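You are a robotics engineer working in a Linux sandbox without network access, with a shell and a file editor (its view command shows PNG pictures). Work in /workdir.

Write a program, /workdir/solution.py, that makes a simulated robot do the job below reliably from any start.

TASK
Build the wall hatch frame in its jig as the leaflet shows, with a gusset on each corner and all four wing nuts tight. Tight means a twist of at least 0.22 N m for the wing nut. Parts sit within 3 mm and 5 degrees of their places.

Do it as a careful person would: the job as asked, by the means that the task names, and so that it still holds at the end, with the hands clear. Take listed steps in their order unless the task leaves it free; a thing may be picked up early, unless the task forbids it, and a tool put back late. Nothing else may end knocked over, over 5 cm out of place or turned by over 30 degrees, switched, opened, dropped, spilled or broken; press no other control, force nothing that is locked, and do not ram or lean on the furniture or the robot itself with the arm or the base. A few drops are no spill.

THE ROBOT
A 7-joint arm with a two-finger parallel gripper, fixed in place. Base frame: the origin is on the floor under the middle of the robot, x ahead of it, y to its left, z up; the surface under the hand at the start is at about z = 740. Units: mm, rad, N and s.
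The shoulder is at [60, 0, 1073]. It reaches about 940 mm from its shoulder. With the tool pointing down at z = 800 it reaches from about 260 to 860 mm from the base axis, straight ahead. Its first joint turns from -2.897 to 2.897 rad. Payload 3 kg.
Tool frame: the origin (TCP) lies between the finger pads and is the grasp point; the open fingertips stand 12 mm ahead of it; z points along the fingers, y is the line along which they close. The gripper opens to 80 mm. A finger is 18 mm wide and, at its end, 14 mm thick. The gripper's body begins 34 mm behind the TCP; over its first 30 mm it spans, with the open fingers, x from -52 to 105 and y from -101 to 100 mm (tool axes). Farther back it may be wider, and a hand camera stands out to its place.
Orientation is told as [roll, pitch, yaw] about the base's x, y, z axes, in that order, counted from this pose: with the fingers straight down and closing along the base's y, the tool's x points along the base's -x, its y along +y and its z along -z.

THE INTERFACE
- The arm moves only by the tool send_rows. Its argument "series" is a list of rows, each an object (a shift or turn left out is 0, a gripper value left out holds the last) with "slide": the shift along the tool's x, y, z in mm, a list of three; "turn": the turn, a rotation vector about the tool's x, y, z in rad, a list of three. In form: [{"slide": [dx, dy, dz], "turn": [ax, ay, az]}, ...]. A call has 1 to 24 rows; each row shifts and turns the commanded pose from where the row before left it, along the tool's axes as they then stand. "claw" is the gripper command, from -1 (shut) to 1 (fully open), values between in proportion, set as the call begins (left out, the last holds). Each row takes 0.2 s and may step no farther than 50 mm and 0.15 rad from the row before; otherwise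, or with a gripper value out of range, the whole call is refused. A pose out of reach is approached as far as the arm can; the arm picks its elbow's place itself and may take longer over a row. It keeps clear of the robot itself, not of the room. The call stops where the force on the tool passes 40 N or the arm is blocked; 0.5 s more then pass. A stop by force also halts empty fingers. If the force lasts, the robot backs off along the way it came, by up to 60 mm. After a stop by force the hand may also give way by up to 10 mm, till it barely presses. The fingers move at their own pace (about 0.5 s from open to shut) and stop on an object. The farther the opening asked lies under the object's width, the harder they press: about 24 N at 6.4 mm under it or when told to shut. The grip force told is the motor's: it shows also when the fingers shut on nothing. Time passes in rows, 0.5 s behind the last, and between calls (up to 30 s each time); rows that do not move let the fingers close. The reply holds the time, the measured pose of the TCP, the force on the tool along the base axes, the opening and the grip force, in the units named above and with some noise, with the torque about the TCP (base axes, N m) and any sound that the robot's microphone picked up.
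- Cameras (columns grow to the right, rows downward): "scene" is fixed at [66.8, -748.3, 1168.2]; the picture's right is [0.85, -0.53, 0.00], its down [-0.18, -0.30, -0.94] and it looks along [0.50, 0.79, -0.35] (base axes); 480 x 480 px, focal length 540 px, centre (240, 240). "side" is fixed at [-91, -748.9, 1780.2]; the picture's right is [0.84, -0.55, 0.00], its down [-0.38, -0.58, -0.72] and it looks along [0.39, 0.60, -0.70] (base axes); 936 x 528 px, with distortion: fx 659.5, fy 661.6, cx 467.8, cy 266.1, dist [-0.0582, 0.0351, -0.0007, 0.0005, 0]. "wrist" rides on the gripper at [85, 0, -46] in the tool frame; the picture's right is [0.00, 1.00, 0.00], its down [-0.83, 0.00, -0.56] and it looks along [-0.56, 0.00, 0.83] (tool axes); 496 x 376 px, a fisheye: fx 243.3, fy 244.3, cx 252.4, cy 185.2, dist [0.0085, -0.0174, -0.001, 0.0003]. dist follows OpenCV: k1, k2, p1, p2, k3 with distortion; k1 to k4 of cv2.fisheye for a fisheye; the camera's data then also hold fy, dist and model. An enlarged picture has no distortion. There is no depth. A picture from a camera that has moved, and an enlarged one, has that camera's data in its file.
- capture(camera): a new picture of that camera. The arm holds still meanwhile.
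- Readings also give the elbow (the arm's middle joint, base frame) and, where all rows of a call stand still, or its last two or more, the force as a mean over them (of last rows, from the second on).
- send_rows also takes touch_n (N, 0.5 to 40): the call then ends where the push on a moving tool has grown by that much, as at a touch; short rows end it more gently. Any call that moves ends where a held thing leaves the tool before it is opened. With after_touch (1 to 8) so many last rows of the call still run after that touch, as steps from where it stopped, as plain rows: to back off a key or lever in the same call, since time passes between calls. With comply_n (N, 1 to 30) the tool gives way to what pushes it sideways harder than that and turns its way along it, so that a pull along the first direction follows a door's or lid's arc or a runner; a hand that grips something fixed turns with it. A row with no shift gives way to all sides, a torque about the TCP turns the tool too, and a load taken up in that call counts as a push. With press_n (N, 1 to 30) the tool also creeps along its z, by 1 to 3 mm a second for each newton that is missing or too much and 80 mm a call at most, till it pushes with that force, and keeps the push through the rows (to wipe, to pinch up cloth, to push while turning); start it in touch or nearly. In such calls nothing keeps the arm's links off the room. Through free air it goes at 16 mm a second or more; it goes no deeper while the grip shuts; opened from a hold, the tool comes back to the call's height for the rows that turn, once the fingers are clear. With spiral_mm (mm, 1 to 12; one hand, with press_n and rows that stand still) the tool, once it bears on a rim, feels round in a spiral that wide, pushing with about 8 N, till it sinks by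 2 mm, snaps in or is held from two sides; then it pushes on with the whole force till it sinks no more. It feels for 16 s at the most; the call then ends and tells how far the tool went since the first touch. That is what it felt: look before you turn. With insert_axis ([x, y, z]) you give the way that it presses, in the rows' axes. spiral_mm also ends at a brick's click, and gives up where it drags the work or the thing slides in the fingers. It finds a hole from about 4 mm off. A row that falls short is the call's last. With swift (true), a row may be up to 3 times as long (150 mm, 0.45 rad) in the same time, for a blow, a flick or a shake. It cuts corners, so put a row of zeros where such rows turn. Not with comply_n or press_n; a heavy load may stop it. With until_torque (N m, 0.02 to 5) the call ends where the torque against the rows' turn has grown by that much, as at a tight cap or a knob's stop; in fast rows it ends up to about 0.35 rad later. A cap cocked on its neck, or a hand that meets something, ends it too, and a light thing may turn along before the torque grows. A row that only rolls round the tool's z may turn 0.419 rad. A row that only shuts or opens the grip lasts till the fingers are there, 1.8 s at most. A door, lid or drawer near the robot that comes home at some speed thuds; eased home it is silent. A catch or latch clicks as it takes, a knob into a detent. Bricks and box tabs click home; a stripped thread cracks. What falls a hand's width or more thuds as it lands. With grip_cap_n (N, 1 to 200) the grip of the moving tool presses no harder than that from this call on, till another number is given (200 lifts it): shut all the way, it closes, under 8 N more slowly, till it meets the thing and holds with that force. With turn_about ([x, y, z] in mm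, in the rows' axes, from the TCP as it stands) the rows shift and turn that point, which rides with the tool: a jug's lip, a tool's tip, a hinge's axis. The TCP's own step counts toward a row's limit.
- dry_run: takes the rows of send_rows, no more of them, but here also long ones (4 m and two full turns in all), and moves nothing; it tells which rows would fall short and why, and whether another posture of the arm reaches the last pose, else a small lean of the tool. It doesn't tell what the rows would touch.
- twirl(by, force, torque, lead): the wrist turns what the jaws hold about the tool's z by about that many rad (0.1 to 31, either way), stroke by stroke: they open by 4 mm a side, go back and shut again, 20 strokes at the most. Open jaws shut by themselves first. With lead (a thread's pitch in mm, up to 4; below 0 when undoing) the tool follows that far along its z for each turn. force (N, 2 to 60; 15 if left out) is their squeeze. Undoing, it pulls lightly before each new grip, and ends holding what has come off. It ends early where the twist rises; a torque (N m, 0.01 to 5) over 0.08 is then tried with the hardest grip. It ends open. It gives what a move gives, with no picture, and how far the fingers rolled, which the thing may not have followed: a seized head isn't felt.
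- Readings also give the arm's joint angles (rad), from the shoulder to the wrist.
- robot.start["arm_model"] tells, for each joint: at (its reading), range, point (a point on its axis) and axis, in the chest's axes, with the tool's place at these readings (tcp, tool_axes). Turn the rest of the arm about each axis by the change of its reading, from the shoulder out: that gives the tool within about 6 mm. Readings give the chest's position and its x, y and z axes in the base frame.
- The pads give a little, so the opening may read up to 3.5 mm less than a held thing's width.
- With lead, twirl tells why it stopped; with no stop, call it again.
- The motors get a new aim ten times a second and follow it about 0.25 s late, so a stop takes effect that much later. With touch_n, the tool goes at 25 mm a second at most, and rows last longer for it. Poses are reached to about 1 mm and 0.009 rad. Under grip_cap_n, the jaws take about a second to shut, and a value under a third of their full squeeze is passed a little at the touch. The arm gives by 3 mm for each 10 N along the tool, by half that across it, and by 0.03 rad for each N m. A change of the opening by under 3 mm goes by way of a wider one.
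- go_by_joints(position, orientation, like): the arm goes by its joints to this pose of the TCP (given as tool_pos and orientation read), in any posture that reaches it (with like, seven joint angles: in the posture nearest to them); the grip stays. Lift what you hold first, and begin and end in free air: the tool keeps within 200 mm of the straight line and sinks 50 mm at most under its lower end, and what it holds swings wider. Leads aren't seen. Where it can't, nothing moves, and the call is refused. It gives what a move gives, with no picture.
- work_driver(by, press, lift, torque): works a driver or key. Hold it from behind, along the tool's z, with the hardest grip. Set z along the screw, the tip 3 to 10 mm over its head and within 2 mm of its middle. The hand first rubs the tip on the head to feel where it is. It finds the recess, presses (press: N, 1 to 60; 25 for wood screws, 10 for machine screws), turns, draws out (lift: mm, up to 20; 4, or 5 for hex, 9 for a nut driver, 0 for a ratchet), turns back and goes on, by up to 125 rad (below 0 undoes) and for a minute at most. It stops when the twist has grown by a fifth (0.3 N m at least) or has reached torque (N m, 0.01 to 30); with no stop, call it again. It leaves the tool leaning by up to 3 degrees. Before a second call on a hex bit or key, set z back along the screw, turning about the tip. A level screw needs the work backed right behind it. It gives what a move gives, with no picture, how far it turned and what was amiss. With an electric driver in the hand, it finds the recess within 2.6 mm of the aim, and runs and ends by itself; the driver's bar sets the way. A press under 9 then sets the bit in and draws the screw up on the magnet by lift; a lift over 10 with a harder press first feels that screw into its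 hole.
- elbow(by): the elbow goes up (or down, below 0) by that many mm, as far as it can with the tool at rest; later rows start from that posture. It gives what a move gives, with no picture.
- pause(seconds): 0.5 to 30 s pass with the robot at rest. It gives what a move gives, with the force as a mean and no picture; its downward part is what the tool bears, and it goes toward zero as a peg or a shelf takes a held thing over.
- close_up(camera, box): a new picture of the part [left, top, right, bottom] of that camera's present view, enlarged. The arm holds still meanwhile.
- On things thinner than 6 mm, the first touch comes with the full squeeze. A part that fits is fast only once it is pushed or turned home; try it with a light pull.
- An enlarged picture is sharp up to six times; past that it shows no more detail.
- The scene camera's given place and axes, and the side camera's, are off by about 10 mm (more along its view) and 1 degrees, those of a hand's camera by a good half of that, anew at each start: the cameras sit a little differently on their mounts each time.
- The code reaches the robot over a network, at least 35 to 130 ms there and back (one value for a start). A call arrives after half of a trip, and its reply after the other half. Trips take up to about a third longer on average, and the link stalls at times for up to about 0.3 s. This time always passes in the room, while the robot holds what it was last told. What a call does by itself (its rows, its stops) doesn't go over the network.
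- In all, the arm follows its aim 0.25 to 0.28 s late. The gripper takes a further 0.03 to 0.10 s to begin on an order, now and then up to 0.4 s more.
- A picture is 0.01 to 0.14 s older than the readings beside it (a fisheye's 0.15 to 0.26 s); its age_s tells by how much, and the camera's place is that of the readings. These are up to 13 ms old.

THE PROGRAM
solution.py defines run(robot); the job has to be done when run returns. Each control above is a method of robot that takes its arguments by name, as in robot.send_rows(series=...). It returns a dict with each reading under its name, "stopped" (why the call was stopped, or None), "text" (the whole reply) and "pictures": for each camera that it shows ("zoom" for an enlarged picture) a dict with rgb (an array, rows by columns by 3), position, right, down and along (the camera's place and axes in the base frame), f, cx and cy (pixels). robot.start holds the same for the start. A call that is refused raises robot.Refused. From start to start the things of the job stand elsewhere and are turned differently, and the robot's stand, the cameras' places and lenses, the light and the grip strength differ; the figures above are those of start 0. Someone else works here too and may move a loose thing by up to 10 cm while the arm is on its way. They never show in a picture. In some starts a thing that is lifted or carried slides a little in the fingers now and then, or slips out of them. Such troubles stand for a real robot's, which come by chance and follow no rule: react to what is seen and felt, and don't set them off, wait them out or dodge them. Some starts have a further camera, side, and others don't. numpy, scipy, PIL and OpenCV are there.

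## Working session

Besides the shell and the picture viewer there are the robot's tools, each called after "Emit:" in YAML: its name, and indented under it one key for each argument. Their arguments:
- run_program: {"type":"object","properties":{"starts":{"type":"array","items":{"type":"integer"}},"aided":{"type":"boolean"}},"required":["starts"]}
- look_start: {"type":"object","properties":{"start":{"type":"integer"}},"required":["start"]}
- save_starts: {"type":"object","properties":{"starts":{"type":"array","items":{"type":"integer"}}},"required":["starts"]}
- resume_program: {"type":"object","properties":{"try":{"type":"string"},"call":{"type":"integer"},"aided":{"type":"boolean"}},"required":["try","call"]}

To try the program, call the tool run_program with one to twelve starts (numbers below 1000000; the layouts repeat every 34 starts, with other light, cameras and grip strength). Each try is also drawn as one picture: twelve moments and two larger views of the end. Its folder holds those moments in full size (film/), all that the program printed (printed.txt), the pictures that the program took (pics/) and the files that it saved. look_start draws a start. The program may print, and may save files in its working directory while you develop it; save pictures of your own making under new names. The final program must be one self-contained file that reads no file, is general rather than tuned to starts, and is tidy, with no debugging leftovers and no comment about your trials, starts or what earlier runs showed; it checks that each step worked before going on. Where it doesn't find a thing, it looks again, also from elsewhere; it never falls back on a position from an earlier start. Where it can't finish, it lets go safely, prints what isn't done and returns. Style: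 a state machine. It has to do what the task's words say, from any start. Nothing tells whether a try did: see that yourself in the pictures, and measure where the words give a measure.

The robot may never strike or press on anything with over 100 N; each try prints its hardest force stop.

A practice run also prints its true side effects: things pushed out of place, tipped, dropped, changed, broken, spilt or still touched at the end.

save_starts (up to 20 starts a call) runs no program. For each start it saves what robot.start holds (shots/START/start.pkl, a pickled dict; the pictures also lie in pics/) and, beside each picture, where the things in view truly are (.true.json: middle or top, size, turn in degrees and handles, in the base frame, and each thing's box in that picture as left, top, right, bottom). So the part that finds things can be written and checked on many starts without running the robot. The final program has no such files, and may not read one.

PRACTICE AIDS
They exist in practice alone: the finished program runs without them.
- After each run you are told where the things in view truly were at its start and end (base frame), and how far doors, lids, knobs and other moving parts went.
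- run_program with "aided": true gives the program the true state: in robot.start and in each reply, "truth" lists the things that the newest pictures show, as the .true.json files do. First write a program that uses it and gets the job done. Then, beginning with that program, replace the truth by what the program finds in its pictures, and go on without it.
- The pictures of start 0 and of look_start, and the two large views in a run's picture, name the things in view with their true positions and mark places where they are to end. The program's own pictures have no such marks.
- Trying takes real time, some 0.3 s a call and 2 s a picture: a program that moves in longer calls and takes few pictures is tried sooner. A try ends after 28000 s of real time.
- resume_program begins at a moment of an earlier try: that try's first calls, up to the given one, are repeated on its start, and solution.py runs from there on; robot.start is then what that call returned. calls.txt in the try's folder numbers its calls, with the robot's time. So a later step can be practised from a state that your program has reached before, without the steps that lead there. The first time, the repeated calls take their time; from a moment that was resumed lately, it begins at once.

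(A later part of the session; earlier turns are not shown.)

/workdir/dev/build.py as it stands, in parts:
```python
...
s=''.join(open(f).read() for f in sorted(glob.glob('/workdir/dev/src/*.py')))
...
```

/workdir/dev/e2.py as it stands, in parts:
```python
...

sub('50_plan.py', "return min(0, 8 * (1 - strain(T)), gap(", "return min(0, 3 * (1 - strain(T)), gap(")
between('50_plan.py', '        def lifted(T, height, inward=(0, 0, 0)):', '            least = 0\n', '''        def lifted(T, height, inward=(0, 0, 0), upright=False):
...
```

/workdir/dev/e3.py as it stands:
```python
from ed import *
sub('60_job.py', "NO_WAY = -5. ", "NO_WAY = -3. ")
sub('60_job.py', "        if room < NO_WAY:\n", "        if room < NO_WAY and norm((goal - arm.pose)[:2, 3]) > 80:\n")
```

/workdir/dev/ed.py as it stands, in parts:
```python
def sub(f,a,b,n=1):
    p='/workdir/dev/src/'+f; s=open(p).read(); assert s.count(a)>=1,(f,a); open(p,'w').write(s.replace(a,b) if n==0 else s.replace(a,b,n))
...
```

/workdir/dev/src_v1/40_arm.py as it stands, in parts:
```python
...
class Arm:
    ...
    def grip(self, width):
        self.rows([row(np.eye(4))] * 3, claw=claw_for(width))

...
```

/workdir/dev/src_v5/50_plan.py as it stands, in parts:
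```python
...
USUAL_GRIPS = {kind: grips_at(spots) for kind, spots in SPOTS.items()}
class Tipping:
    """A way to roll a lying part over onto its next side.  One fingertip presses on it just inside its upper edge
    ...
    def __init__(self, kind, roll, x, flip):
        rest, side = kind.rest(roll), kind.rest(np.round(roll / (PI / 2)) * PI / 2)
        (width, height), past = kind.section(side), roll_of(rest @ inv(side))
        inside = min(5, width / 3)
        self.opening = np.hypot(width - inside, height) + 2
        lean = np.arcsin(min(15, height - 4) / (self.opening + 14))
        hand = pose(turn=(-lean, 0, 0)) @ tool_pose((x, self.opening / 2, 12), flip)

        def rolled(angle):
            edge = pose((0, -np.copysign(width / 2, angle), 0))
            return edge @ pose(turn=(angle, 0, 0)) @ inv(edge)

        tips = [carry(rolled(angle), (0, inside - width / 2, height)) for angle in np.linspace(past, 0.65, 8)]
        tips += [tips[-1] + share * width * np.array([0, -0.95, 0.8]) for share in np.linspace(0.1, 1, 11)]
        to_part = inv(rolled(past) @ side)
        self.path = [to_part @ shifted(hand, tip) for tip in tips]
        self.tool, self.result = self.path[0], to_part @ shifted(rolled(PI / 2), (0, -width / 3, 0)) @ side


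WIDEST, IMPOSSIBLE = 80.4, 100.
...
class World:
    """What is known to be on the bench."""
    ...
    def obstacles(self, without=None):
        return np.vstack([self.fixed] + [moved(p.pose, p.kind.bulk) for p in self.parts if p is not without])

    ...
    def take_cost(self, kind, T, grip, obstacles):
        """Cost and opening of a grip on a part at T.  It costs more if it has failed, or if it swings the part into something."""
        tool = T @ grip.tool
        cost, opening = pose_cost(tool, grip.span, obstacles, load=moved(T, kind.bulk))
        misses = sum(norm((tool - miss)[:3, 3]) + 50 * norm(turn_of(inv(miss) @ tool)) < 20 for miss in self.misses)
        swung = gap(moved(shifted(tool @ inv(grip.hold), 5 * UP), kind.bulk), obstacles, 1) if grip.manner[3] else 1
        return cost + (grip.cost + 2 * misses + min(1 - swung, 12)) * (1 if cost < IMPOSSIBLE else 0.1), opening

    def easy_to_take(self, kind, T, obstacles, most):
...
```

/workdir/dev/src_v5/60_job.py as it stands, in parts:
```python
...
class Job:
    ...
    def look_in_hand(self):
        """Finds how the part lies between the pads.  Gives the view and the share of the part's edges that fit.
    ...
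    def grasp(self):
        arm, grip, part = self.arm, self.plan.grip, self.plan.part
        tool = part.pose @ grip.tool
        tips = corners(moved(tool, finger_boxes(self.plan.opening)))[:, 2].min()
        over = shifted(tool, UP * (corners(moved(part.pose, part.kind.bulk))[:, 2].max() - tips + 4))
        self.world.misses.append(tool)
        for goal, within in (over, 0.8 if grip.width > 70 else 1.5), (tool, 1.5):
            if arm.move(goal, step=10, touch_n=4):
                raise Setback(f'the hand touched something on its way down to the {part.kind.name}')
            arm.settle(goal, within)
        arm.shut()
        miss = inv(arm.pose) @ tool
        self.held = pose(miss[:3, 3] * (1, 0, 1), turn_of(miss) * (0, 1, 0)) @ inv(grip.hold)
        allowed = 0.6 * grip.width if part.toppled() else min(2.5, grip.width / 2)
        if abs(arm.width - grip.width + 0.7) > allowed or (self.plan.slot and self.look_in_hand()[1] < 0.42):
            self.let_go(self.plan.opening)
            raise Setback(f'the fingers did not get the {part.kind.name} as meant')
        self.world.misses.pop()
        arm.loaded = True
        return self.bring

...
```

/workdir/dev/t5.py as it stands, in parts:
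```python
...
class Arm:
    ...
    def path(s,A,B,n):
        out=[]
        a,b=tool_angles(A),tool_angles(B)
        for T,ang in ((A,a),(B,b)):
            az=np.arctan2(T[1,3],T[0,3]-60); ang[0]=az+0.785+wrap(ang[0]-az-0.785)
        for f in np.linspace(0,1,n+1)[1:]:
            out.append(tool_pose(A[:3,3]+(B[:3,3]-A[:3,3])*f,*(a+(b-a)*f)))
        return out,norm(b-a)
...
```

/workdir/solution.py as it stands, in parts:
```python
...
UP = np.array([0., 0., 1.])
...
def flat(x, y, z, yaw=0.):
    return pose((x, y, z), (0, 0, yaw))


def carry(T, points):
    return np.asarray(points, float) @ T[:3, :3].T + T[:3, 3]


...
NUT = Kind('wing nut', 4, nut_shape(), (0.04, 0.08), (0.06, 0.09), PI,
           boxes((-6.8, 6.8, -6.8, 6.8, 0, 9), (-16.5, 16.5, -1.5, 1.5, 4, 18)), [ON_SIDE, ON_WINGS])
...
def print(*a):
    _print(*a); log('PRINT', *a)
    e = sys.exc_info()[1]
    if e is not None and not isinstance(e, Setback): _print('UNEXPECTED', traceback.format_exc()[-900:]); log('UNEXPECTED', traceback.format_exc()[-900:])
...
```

Emit:
run_program:
  starts: [1,2,3,4,5,6]
  aided: true

```text
start 1: the program ran to its end; ended at 674 s after 420 calls; force stops 0; side effects: none; picture: runs/041_start1/film.png
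truly, at the start (base frame, mm): notched rail middle [230.0, 570.0, 768.0], turned 42.0 degrees; drilled end stud middle [182.0, 683.0, 759.0], turned 45.0 degrees; grooved inner stud middle [741.0, 434.0, 759.0], turned 53.0 degrees; notched rail middle [192.0, 604.0, 768.0], turned 49.0 degrees; drilled end stud middle [174.0, 760.0, 759.0], turned -142.0 degrees; grooved inner stud middle [554.0, 345.0, 759.0], turned 54.0 degrees; short blocking piece middle [500.0, 116.0, 753.0], turned -117.0 degrees; short blocking piece middle [335.0, 201.0, 753.0], turned 132.0 degrees; short blocking piece middle [614.0, 260.0, 753.0], turned -147.0 degrees; short blocking piece middle [445.0, 179.0, 753.0], turned -18.0 degrees; short blocking piece middle [682.0, 224.0, 753.0], turned -160.0 degrees; corner gusset middle [254.0, 357.0, 746.0], turned 33.0 degrees; corner gusset middle [69.0, 453.0, 746.0], turned -110.0 degrees; corner gusset middle [286.0, 280.0, 746.0], turned -41.0 degrees; corner gusset middle [158.0, 401.0, 746.0], turned 145.0 degrees; wing nut middle [16.0, 575.0, 749.0], turned 37.0 degrees
truly, at the end (base frame, mm): notched rail middle [230.0, 570.0, 768.0], turned 42.0 degrees; drilled end stud middle [359.0, 429.0, 761.0], turned -44.0 degrees; grooved inner stud middle [741.0, 434.0, 759.0], turned 53.0 degrees; notched rail middle [192.0, 604.0, 768.0], turned 49.0 degrees; drilled end stud middle [174.0, 760.0, 759.0], turned -142.0 degrees; grooved inner stud middle [554.0, 345.0, 759.0], turned 54.0 degrees; short blocking piece middle [500.0, 116.0, 753.0], turned -117.0 degrees; short blocking piece middle [335.0, 201.0, 753.0], turned 132.0 degrees; short blocking piece middle [614.0, 260.0, 753.0], turned -147.0 degrees; short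 blocking piece middle [445.0, 179.0, 753.0], turned -18.0 degrees; short blocking piece middle [682.0, 224.0, 753.0], turned -160.0 degrees; corner gusset middle [254.0, 357.0, 746.0], turned 33.0 degrees; corner gusset middle [69.0, 453.0, 746.0], turned -110.0 degrees; corner gusset middle [286.0, 280.0, 746.0], turned -41.0 degrees; corner gusset middle [158.0, 401.0, 746.0], turned 145.0 degrees; wing nut middle [16.0, 575.0, 749.0], turned 37.0 degrees
end stud on plate
v0 UP t0 dy-39 F4
v1 no t90 dy-28 F4
v2 no t90 dy-21 F3
v3 UP t180 dy-40 F4
v4 UP t180 dy-36 F6
v5 no t90 dy-25 F2
v0 UP t180 dy-38 F4
v1 no t90 dy-25 F4
v2 UP t180 dy-41 F4
v3 UP t180 dy-31 F4
v4 UP t180 dy-33 F4
v5 no t90 dy-23 F6
v0 UP t180 dy-37 F3
v1 no t90 dy-25 F4
v2 UP t180 dy-41 F4
v3 UP t180 dy-33 F4
v4 UP t180 dy-37 F4
v5 UP t180 dy-38 F6
v0 UP t180 dy-37 F4
v1 UP t180 dy-43 F4
v2 UP t180 dy-38 F4
v3 no t90 dy-25 F4
v4 UP t180 dy-35 F4
v5 no t90 dy-23 F0
calls 420 real 424

start 2: the program ran to its end; ended at 278 s after 174 calls; force stops 3, the hardest at 40 N; side effects: hf block1 on the floor; picture: runs/041_start2/film.png
truly, at the start (base frame, mm): notched rail middle [311.0, 608.0, 768.0], turned 47.0 degrees; drilled end stud middle [264.0, 714.0, 759.0], turned 43.0 degrees; grooved inner stud middle [590.0, 282.0, 759.0], turned 46.0 degrees; notched rail middle [275.0, 631.0, 768.0], turned 45.0 degrees; drilled end stud middle [244.0, 778.0, 759.0], turned 51.0 degrees; grooved inner stud middle [677.0, 306.0, 759.0], turned 45.0 degrees; short blocking piece middle [694.0, 176.0, 753.0], turned -123.0 degrees; short blocking piece middle [602.0, 125.0, 753.0], turned 10.0 degrees; short blocking piece middle [706.0, 420.0, 753.0], turned 47.0 degrees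; short blocking piece middle [841.0, 402.0, 753.0], turned 59.0 degrees; short blocking piece middle [692.0, 263.0, 753.0], turned -136.0 degrees; corner gusset middle [256.0, 434.0, 746.0], turned -23.0 degrees; corner gusset middle [314.0, 364.0, 746.0], turned -51.0 degrees; corner gusset middle [370.0, 316.0, 746.0], turned -36.0 degrees; corner gusset middle [463.0, 263.0, 746.0], turned 35.0 degrees; wing nut middle [164.0, 619.0, 749.0], turned -112.0 degrees
truly, at the end (base frame, mm): notched rail middle [311.0, 608.0, 768.0], turned 47.0 degrees; drilled end stud middle [264.0, 714.0, 759.0], turned 43.0 degrees; grooved inner stud middle [590.0, 282.0, 759.0], turned 46.0 degrees; notched rail middle [275.0, 631.0, 768.0], turned 45.0 degrees; drilled end stud middle [244.0, 778.0, 759.0], turned 51.0 degrees; grooved inner stud middle [677.0, 306.0, 759.0], turned 45.0 degrees; short blocking piece middle [694.0, 176.0, 753.0], turned -123.0 degrees; short blocking piece middle [253.0, -68.0, 9.0], turned 64.0 degrees; short blocking piece middle [706.0, 420.0, 753.0], turned 47.0 degrees; short blocking piece middle [841.0, 402.0, 753.0], turned 59.0 degrees; short blocking piece middle [692.0, 263.0, 753.0], turned -136.0 degrees; corner gusset middle [256.0, 434.0, 746.0], turned -23.0 degrees; corner gusset middle [314.0, 364.0, 746.0], turned -51.0 degrees; corner gusset middle [370.0, 316.0, 746.0], turned -36.0 degrees; corner gusset middle [463.0, 263.0, 746.0], turned 35.0 degrees; wing nut middle [164.0, 619.0, 749.0], turned -112.0 degrees
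block on bench
v2 UP t0 dy-26 F6
v3 UP t0 dy-23 F4
v4 UP t0 dy-23 F4
v5 no t90 dy-21 F0
v0 UP t66 dy-30 F5
calls 174 real 206

start 3: the program ran to its end; ended at 704 s after 453 calls; force stops 0; side effects: none; picture: runs/041_start3/film.png
truly, at the start (base frame, mm): notched rail middle [264.0, 528.0, 768.0], turned 38.0 degrees; drilled end stud middle [228.0, 643.0, 759.0], turned 46.0 degrees; grooved inner stud middle [610.0, 416.0, 759.0], turned -47.0 degrees; notched rail middle [199.0, 548.0, 768.0], turned 42.0 degrees; drilled end stud middle [217.0, 736.0, 759.0], turned 54.0 degrees; grooved inner stud middle [606.0, 235.0, 759.0], turned 45.0 degrees; short blocking piece middle [478.0, 90.0, 753.0], turned 51.0 degrees; short blocking piece middle [558.0, 88.0, 753.0], turned 36.0 degrees; short blocking piece middle [530.0, 258.0, 753.0], turned -158.0 degrees; short blocking piece middle [733.0, 199.0, 753.0], turned -144.0 degrees; short blocking piece middle [753.0, 375.0, 753.0], turned 154.0 degrees; corner gusset middle [133.0, 395.0, 746.0], turned -39.0 degrees; corner gusset middle [205.0, 353.0, 746.0], turned 95.0 degrees; corner gusset middle [290.0, 248.0, 746.0], turned 14.0 degrees; corner gusset middle [426.0, 182.0, 746.0], turned -11.0 degrees; wing nut middle [136.0, 628.0, 749.0], turned 117.0 degrees
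truly, at the end (base frame, mm): notched rail middle [264.0, 528.0, 768.0], turned 38.0 degrees; drilled end stud middle [401.0, 388.0, 761.0], turned -45.0 degrees; grooved inner stud middle [610.0, 416.0, 759.0], turned -47.0 degrees; notched rail middle [199.0, 548.0, 768.0], turned 42.0 degrees; drilled end stud middle [217.0, 736.0, 759.0], turned 54.0 degrees; grooved inner stud middle [606.0, 235.0, 759.0], turned 45.0 degrees; short blocking piece middle [478.0, 90.0, 753.0], turned 51.0 degrees; short blocking piece middle [558.0, 88.0, 753.0], turned 36.0 degrees; short blocking piece middle [530.0, 258.0, 753.0], turned -158.0 degrees; short blocking piece middle [733.0, 199.0, 753.0], turned -144.0 degrees; short blocking piece middle [753.0, 375.0, 753.0], turned 154.0 degrees; corner gusset middle [133.0, 395.0, 746.0], turned -39.0 degrees; corner gusset middle [205.0, 353.0, 746.0], turned 95.0 degrees; corner gusset middle [290.0, 248.0, 746.0], turned 14.0 degrees; corner gusset middle [426.0, 182.0, 746.0], turned -11.0 degrees; wing nut middle [136.0, 628.0, 749.0], turned 117.0 degrees
end stud on plate
v3 no t90 dy-24 F4
v4 UP t0 dy-37 F4
v5 no t90 dy-22 F4
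v0 no t90 dy-25 F6
v1 no t90 dy-24 F4
v2 no t90 dy-21 F0
v3 no t90 dy-25 F6
v4 no t90 dy-25 F4
v5 no t90 dy-21 F6
v0 no t90 dy-25 F5
v1 no t90 dy-23 F4
v2 no t90 dy-21 F4
v3 no t90 dy-23 F5
v4 UP t0 dy-39 F4
v5 no t90 dy-25 F1
v0 no t90 dy-26 F4
v1 no t90 dy-25 F6
v2 no t90 dy-20 F4
v3 UP t180 dy-40 F6
v4 UP t180 dy-35 F4
v5 no t90 dy-21 F4
v0 UP t180 dy-35 F5
v1 UP t180 dy-39 F3
v2 no t90 dy-21 F4
v3 no t90 dy-25 F4
v4 no t90 dy-23 F4
v5 no t90 dy-21 F4
v0 no t90 dy-25 F5
v1 no t90 dy-25 F4
v2 no t90 dy-22 F4
v3 no t90 dy-23 F4
v4 UP t0 dy-44 F6
v5 no t90 dy-27 F5
v0 UP t180 dy-35 F4
v1 no t90 dy-25 F4
calls 453 real 425

start 4: the program ran to its end; ended at 133 s after 60 calls; force stops 0; side effects: none; picture: runs/041_start4/film.png
truly, at the start (base frame, mm): notched rail middle [425.0, 543.0, 768.0], turned 47.0 degrees; drilled end stud middle [354.0, 653.0, 759.0], turned 45.0 degrees; grooved inner stud middle [662.0, 242.0, 759.0], turned 44.0 degrees; notched rail middle [377.0, 589.0, 768.0], turned 52.0 degrees; drilled end stud middle [332.0, 701.0, 759.0], turned 52.0 degrees; grooved inner stud middle [858.0, 303.0, 759.0], turned 63.0 degrees; short blocking piece middle [533.0, 195.0, 753.0], turned -124.0 degrees; short blocking piece middle [724.0, 201.0, 753.0], turned 54.0 degrees; short blocking piece middle [666.0, 112.0, 753.0], turned -169.0 degrees; short blocking piece middle [794.0, 141.0, 753.0], turned 68.0 degrees; short blocking piece middle [899.0, 195.0, 753.0], turned 29.0 degrees; corner gusset middle [402.0, 348.0, 746.0], turned -32.0 degrees; corner gusset middle [303.0, 368.0, 746.0], turned -170.0 degrees; corner gusset middle [466.0, 273.0, 746.0], turned -117.0 degrees; corner gusset middle [741.0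, 70.0, 746.0], turned 145.0 degrees; wing nut middle [190.0, 521.0, 749.0], turned 175.0 degrees
truly, at the end (base frame, mm): notched rail middle [425.0, 543.0, 768.0], turned 47.0 degrees; drilled end stud middle [369.0, 636.0, 749.0], turned 54.0 degrees; grooved inner stud middle [662.0, 242.0, 759.0], turned 44.0 degrees; notched rail middle [378.0, 588.0, 768.0], turned 52.0 degrees; drilled end stud middle [332.0, 701.0, 759.0], turned 52.0 degrees; grooved inner stud middle [858.0, 303.0, 759.0], turned 63.0 degrees; short blocking piece middle [533.0, 195.0, 753.0], turned -124.0 degrees; short blocking piece middle [724.0, 201.0, 753.0], turned 54.0 degrees; short blocking piece middle [666.0, 112.0, 753.0], turned -169.0 degrees; short blocking piece middle [794.0, 141.0, 753.0], turned 68.0 degrees; short blocking piece middle [899.0, 195.0, 753.0], turned 29.0 degrees; corner gusset middle [402.0, 348.0, 746.0], turned -32.0 degrees; corner gusset middle [303.0, 368.0, 746.0], turned -170.0 degrees; corner gusset middle [466.0, 273.0, 746.0], turned -117.0 degrees; corner gusset middle [741.0, 70.0, 746.0], turned 145.0 degrees; wing nut middle [190.0, 521.0, 749.0], turned 175.0 degrees
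end stud on plate
bring: the part has slipped out of the fingers
calls 60 real 168

start 5: the program ran to its end; ended at 702 s after 562 calls; force stops 7, the hardest at 40 N; side effects: none; picture: runs/041_start5/film.png
truly, at the start (base frame, mm): notched rail middle [274.0, 622.0, 768.0], turned 47.0 degrees; drilled end stud middle [205.0, 707.0, 759.0], turned 45.0 degrees; grooved inner stud middle [513.0, 288.0, 759.0], turned 51.0 degrees; notched rail middle [247.0, 668.0, 768.0], turned 41.0 degrees; drilled end stud middle [176.0, 822.0, 759.0], turned 179.0 degrees; grooved inner stud middle [590.0, 281.0, 759.0], turned 38.0 degrees; short blocking piece middle [508.0, 140.0, 753.0], turned 71.0 degrees; short blocking piece middle [690.0, 284.0, 753.0], turned 39.0 degrees; short blocking piece middle [638.0, 419.0, 753.0], turned 131.0 degrees; short blocking piece middle [588.0, 119.0, 753.0], turned 58.0 degrees; short blocking piece middle [864.0, 337.0, 753.0], turned 149.0 degrees; corner gusset middle [212.0, 428.0, 746.0], turned -31.0 degrees; corner gusset middle [96.0, 508.0, 746.0], turned -126.0 degrees; corner gusset middle [291.0, 377.0, 746.0], turned 98.0 degrees; corner gusset middle [379.0, 299.0, 746.0], turned -28.0 degrees; wing nut middle [52.0, 662.0, 749.0], turned -20.0 degrees
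truly, at the end (base frame, mm): notched rail middle [274.0, 622.0, 768.0], turned 47.0 degrees; drilled end stud middle [205.0, 707.0, 759.0], turned 45.0 degrees; grooved inner stud middle [513.0, 288.0, 759.0], turned 51.0 degrees; notched rail middle [247.0, 668.0, 768.0], turned 41.0 degrees; drilled end stud middle [176.0, 822.0, 759.0], turned 179.0 degrees; grooved inner stud middle [590.0, 281.0, 759.0], turned 38.0 degrees; short blocking piece middle [503.0, 145.0, 749.0], turned -44.0 degrees; short blocking piece middle [690.0, 284.0, 753.0], turned 39.0 degrees; short blocking piece middle [638.0, 419.0, 753.0], turned 131.0 degrees; short blocking piece middle [588.0, 119.0, 753.0], turned 58.0 degrees; short blocking piece middle [864.0, 337.0, 753.0], turned 149.0 degrees; corner gusset middle [212.0, 428.0, 746.0], turned -31.0 degrees; corner gusset middle [96.0, 508.0, 746.0], turned -126.0 degrees; corner gusset middle [291.0, 377.0, 746.0], turned 98.0 degrees; corner gusset middle [379.0, 299.0, 746.0], turned -28.0 degrees; wing nut middle [52.0, 662.0, 749.0], turned -20.0 degrees
block on bench
v5 UP t0 dy-21 F6
v0 UP t0 dy-29 F7
v1 UP t0 dy-23 F4
v2 UP t0 dy-28 F6
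v3 UP t0 dy-24 F7
v4 UP t0 dy-21 F5
v5 no t90 dy-18 F7
v0 UP t0 dy-26 F5
v1 no t90 dy-16 F5
calls 562 real 427

start 6: the program ran to its end; ended at 663 s after 443 calls; force stops 0; side effects: hf end0 is still touched; picture: runs/041_start6/film.png
truly, at the start (base frame, mm): notched rail middle [585.0, 153.0, 768.0], turned 6.0 degrees; drilled end stud middle [685.0, 255.0, 759.0], turned -6.0 degrees; grooved inner stud middle [570.0, -247.0, 759.0], turned 11.0 degrees; notched rail middle [555.0, 202.0, 768.0], turned 0.0 degrees; drilled end stud middle [562.0, 326.0, 759.0], turned 5.0 degrees; grooved inner stud middle [549.0, -303.0, 759.0], turned 0.0 degrees; short blocking piece middle [525.0, -347.0, 753.0], turned 1.0 degrees; short blocking piece middle [449.0, -106.0, 753.0], turned -89.0 degrees; short blocking piece middle [764.0, -364.0, 753.0], turned -111.0 degrees; short blocking piece middle [544.0, -427.0, 753.0], turned -48.0 degrees; short blocking piece middle [626.0, -384.0, 753.0], turned 90.0 degrees; corner gusset middle [421.0, 74.0, 746.0], turned 153.0 degrees; corner gusset middle [424.0, -2.0, 746.0], turned -93.0 degrees; corner gusset middle [385.0, -77.0, 746.0], turned -83.0 degrees; corner gusset middle [380.0, -212.0, 746.0], turned 118.0 degrees; wing nut middle [404.0, 247.0, 749.0], turned -119.0 degrees
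truly, at the end (base frame, mm): notched rail middle [585.0, 153.0, 768.0], turned 6.0 degrees; drilled end stud middle [579.0, -49.0, 794.0], turned -90.0 degrees; grooved inner stud middle [570.0, -247.0, 759.0], turned 11.0 degrees; notched rail middle [555.0, 202.0, 768.0], turned 0.0 degrees; drilled end stud middle [562.0, 326.0, 759.0], turned 5.0 degrees; grooved inner stud middle [549.0, -303.0, 759.0], turned 0.0 degrees; short blocking piece middle [525.0, -347.0, 753.0], turned 1.0 degrees; short blocking piece middle [449.0, -106.0, 753.0], turned -89.0 degrees; short blocking piece middle [764.0, -364.0, 753.0], turned -111.0 degrees; short blocking piece middle [544.0, -427.0, 753.0], turned -48.0 degrees; short blocking piece middle [626.0, -384.0, 753.0], turned 90.0 degrees; corner gusset middle [421.0, 74.0, 746.0], turned 153.0 degrees; corner gusset middle [424.0, -2.0, 746.0], turned -93.0 degrees; corner gusset middle [385.0, -77.0, 746.0], turned -83.0 degrees; corner gusset middle [380.0, -212.0, 746.0], turned 118.0 degrees; wing nut middle [404.0, 247.0, 749.0], turned -119.0 degrees
end stud on plate
v3 no t90 dy-23 F4
v4 UP t0 dy-41 F6
v5 no t90 dy-25 F3
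v0 UP t0 dy-45 F4
v1 no t90 dy-25 F6
v2 no t90 dy-22 F7
v3 no t90 dy-27 F4
v4 UP t180 dy-34 F4
v5 no t90 dy-24 F3
v0 UP t180 dy-34 F6
v1 UP t180 dy-46 F5
v2 no t90 dy-20 F5
v3 UP t180 dy-32 F6
v4 UP t180 dy-35 F3
v5 no t90 dy-21 F3
v0 UP t180 dy-37 F4
calls 443 real 422
```

```bash
cd /workdir/dev; export OMP_NUM_THREADS=1 OPENBLAS_NUM_THREADS=1; python3 - <<'E'
from ed import *
sub('50_plan.py', """        tips = [carry(rolled(angle), (0, inside - width / 2, height)) for angle in np.linspace(past, 0.65, 8)]
""", """        handover, deeper = (0.65, 0) if kind is NUT else (0.5, 3)
        tips = [carry(rolled(angle), (0, inside - width / 2, height)) - UP * depth
                for angle, depth in np.linspace((past, 0), (handover, deeper), 8)]
""")
sub('50_plan.py', """        return cost + (grip.cost + 2 * misses + min(1 - swung, 12)) * (1 if cost < IMPOSSIBLE else 0.1), opening
""", """        more = grip.cost + misses * (2 + 20 * abs(grip.manner[3])) + min(1 - swung, 12)
        return cost + more * (1 if cost < IMPOSSIBLE else 0.1), opening
""")
sub('60_job.py', """        if abs(arm.width - grip.width + 0.7) > allowed or (self.plan.slot and self.look_in_hand()[1] < 0.42):
""", """        widest = grip.width if self.plan.slot else grip.span                 # a part that is only moved may stay skewed
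        if not grip.width - allowed < arm.width + 0.7 < widest + allowed or (self.plan.slot and self.look_in_hand()[1] < 0.42):
""")
E
diff -r src src_v5; python3 build.py final && python3 chk.py && cd /workdir && python3 - <<'E'
import solution as s, numpy as np
for k in s.KINDS:
    for r in k.falls:
        w = s.Tipping(k, r, 0, 0); print(k.name, round(r,2), len(w.path), round(w.opening,1), np.round(w.path[7][:3,3],1))
W = s.World(s.flat(500,0,752,-1.57), s.flat(900,0,740,-1.57))
T = W.bench @ s.flat(0,-180,0,0.3); g=[g for g in s.USUAL_GRIPS[s.GUSSET] if g.manner[3]][0]
print(W.take_cost(s.GUSSET,T,g,W.obstacles())); W.misses.append(T@g.tool); print(W.take_cost(s.GUSSET,T,g,W.obstacles()))
E
rm -rf /workdir/__pycache__; grep -c "development wrapper" /workdir/solution.py
```

```text
diff -r src/50_plan.py src_v5/50_plan.py
151,153c151
<         handover, deeper = (0.65, 0) if kind is NUT else (0.5, 3)
<         tips = [carry(rolled(angle), (0, inside - width / 2, height)) - UP * depth
<                 for angle, depth in np.linspace((past, 0), (handover, deeper), 8)]
---
>         tips = [carry(rolled(angle), (0, inside - width / 2, height)) for angle in np.linspace(past, 0.65, 8)]
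324,325c322
<         more = grip.cost + misses * (2 + 20 * abs(grip.manner[3])) + min(1 - swung, 12)
<         return cost + more * (1 if cost < IMPOSSIBLE else 0.1), opening
---
>         return cost + (grip.cost + 2 * misses + min(1 - swung, 12)) * (1 if cost < IMPOSSIBLE else 0.1), opening
diff -r src/60_job.py src_v5/60_job.py
230,231c230
<         widest = grip.width if self.plan.slot else grip.span                 # a part that is only moved may stay skewed
<         if not grip.width - allowed < arm.width + 0.7 < widest + allowed or (self.plan.slot and self.look_in_hand()[1] < 0.42):
---
>         if abs(arm.width - grip.width + 0.7) > allowed or (self.plan.slot and self.look_in_hand()[1] < 0.42):
undefined set()
attrs set()
unused set()
rail -1.57 19 40.1 [  0.  -12.5  17.9]
end stud -1.57 19 40.1 [  0.  -12.5  17.9]
end stud 1.57 19 40.1 [-0.  12.5 17.9]
end stud 3.14 19 42.5 [-0.   0.3 -0.7]
inner stud -1.57 19 40.1 [  0.  -12.5  17.9]
inner stud 1.57 19 40.1 [-0.  12.5 17.9]
inner stud 3.14 19 42.5 [-0.   0.3 -0.7]
block -1.57 19 30.3 [  0.  -12.7  13.6]
wing nut -1.57 19 16.9 [  0.  -14.6   5.9]
wing nut -2.1 19 16.9 [  0.  -10.1  -4.5]
(np.float64(2.7956306759835883), np.float64(74.61960176754695))
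(np.float64(10.795630675983588), np.float64(74.61960176754695))
0
```

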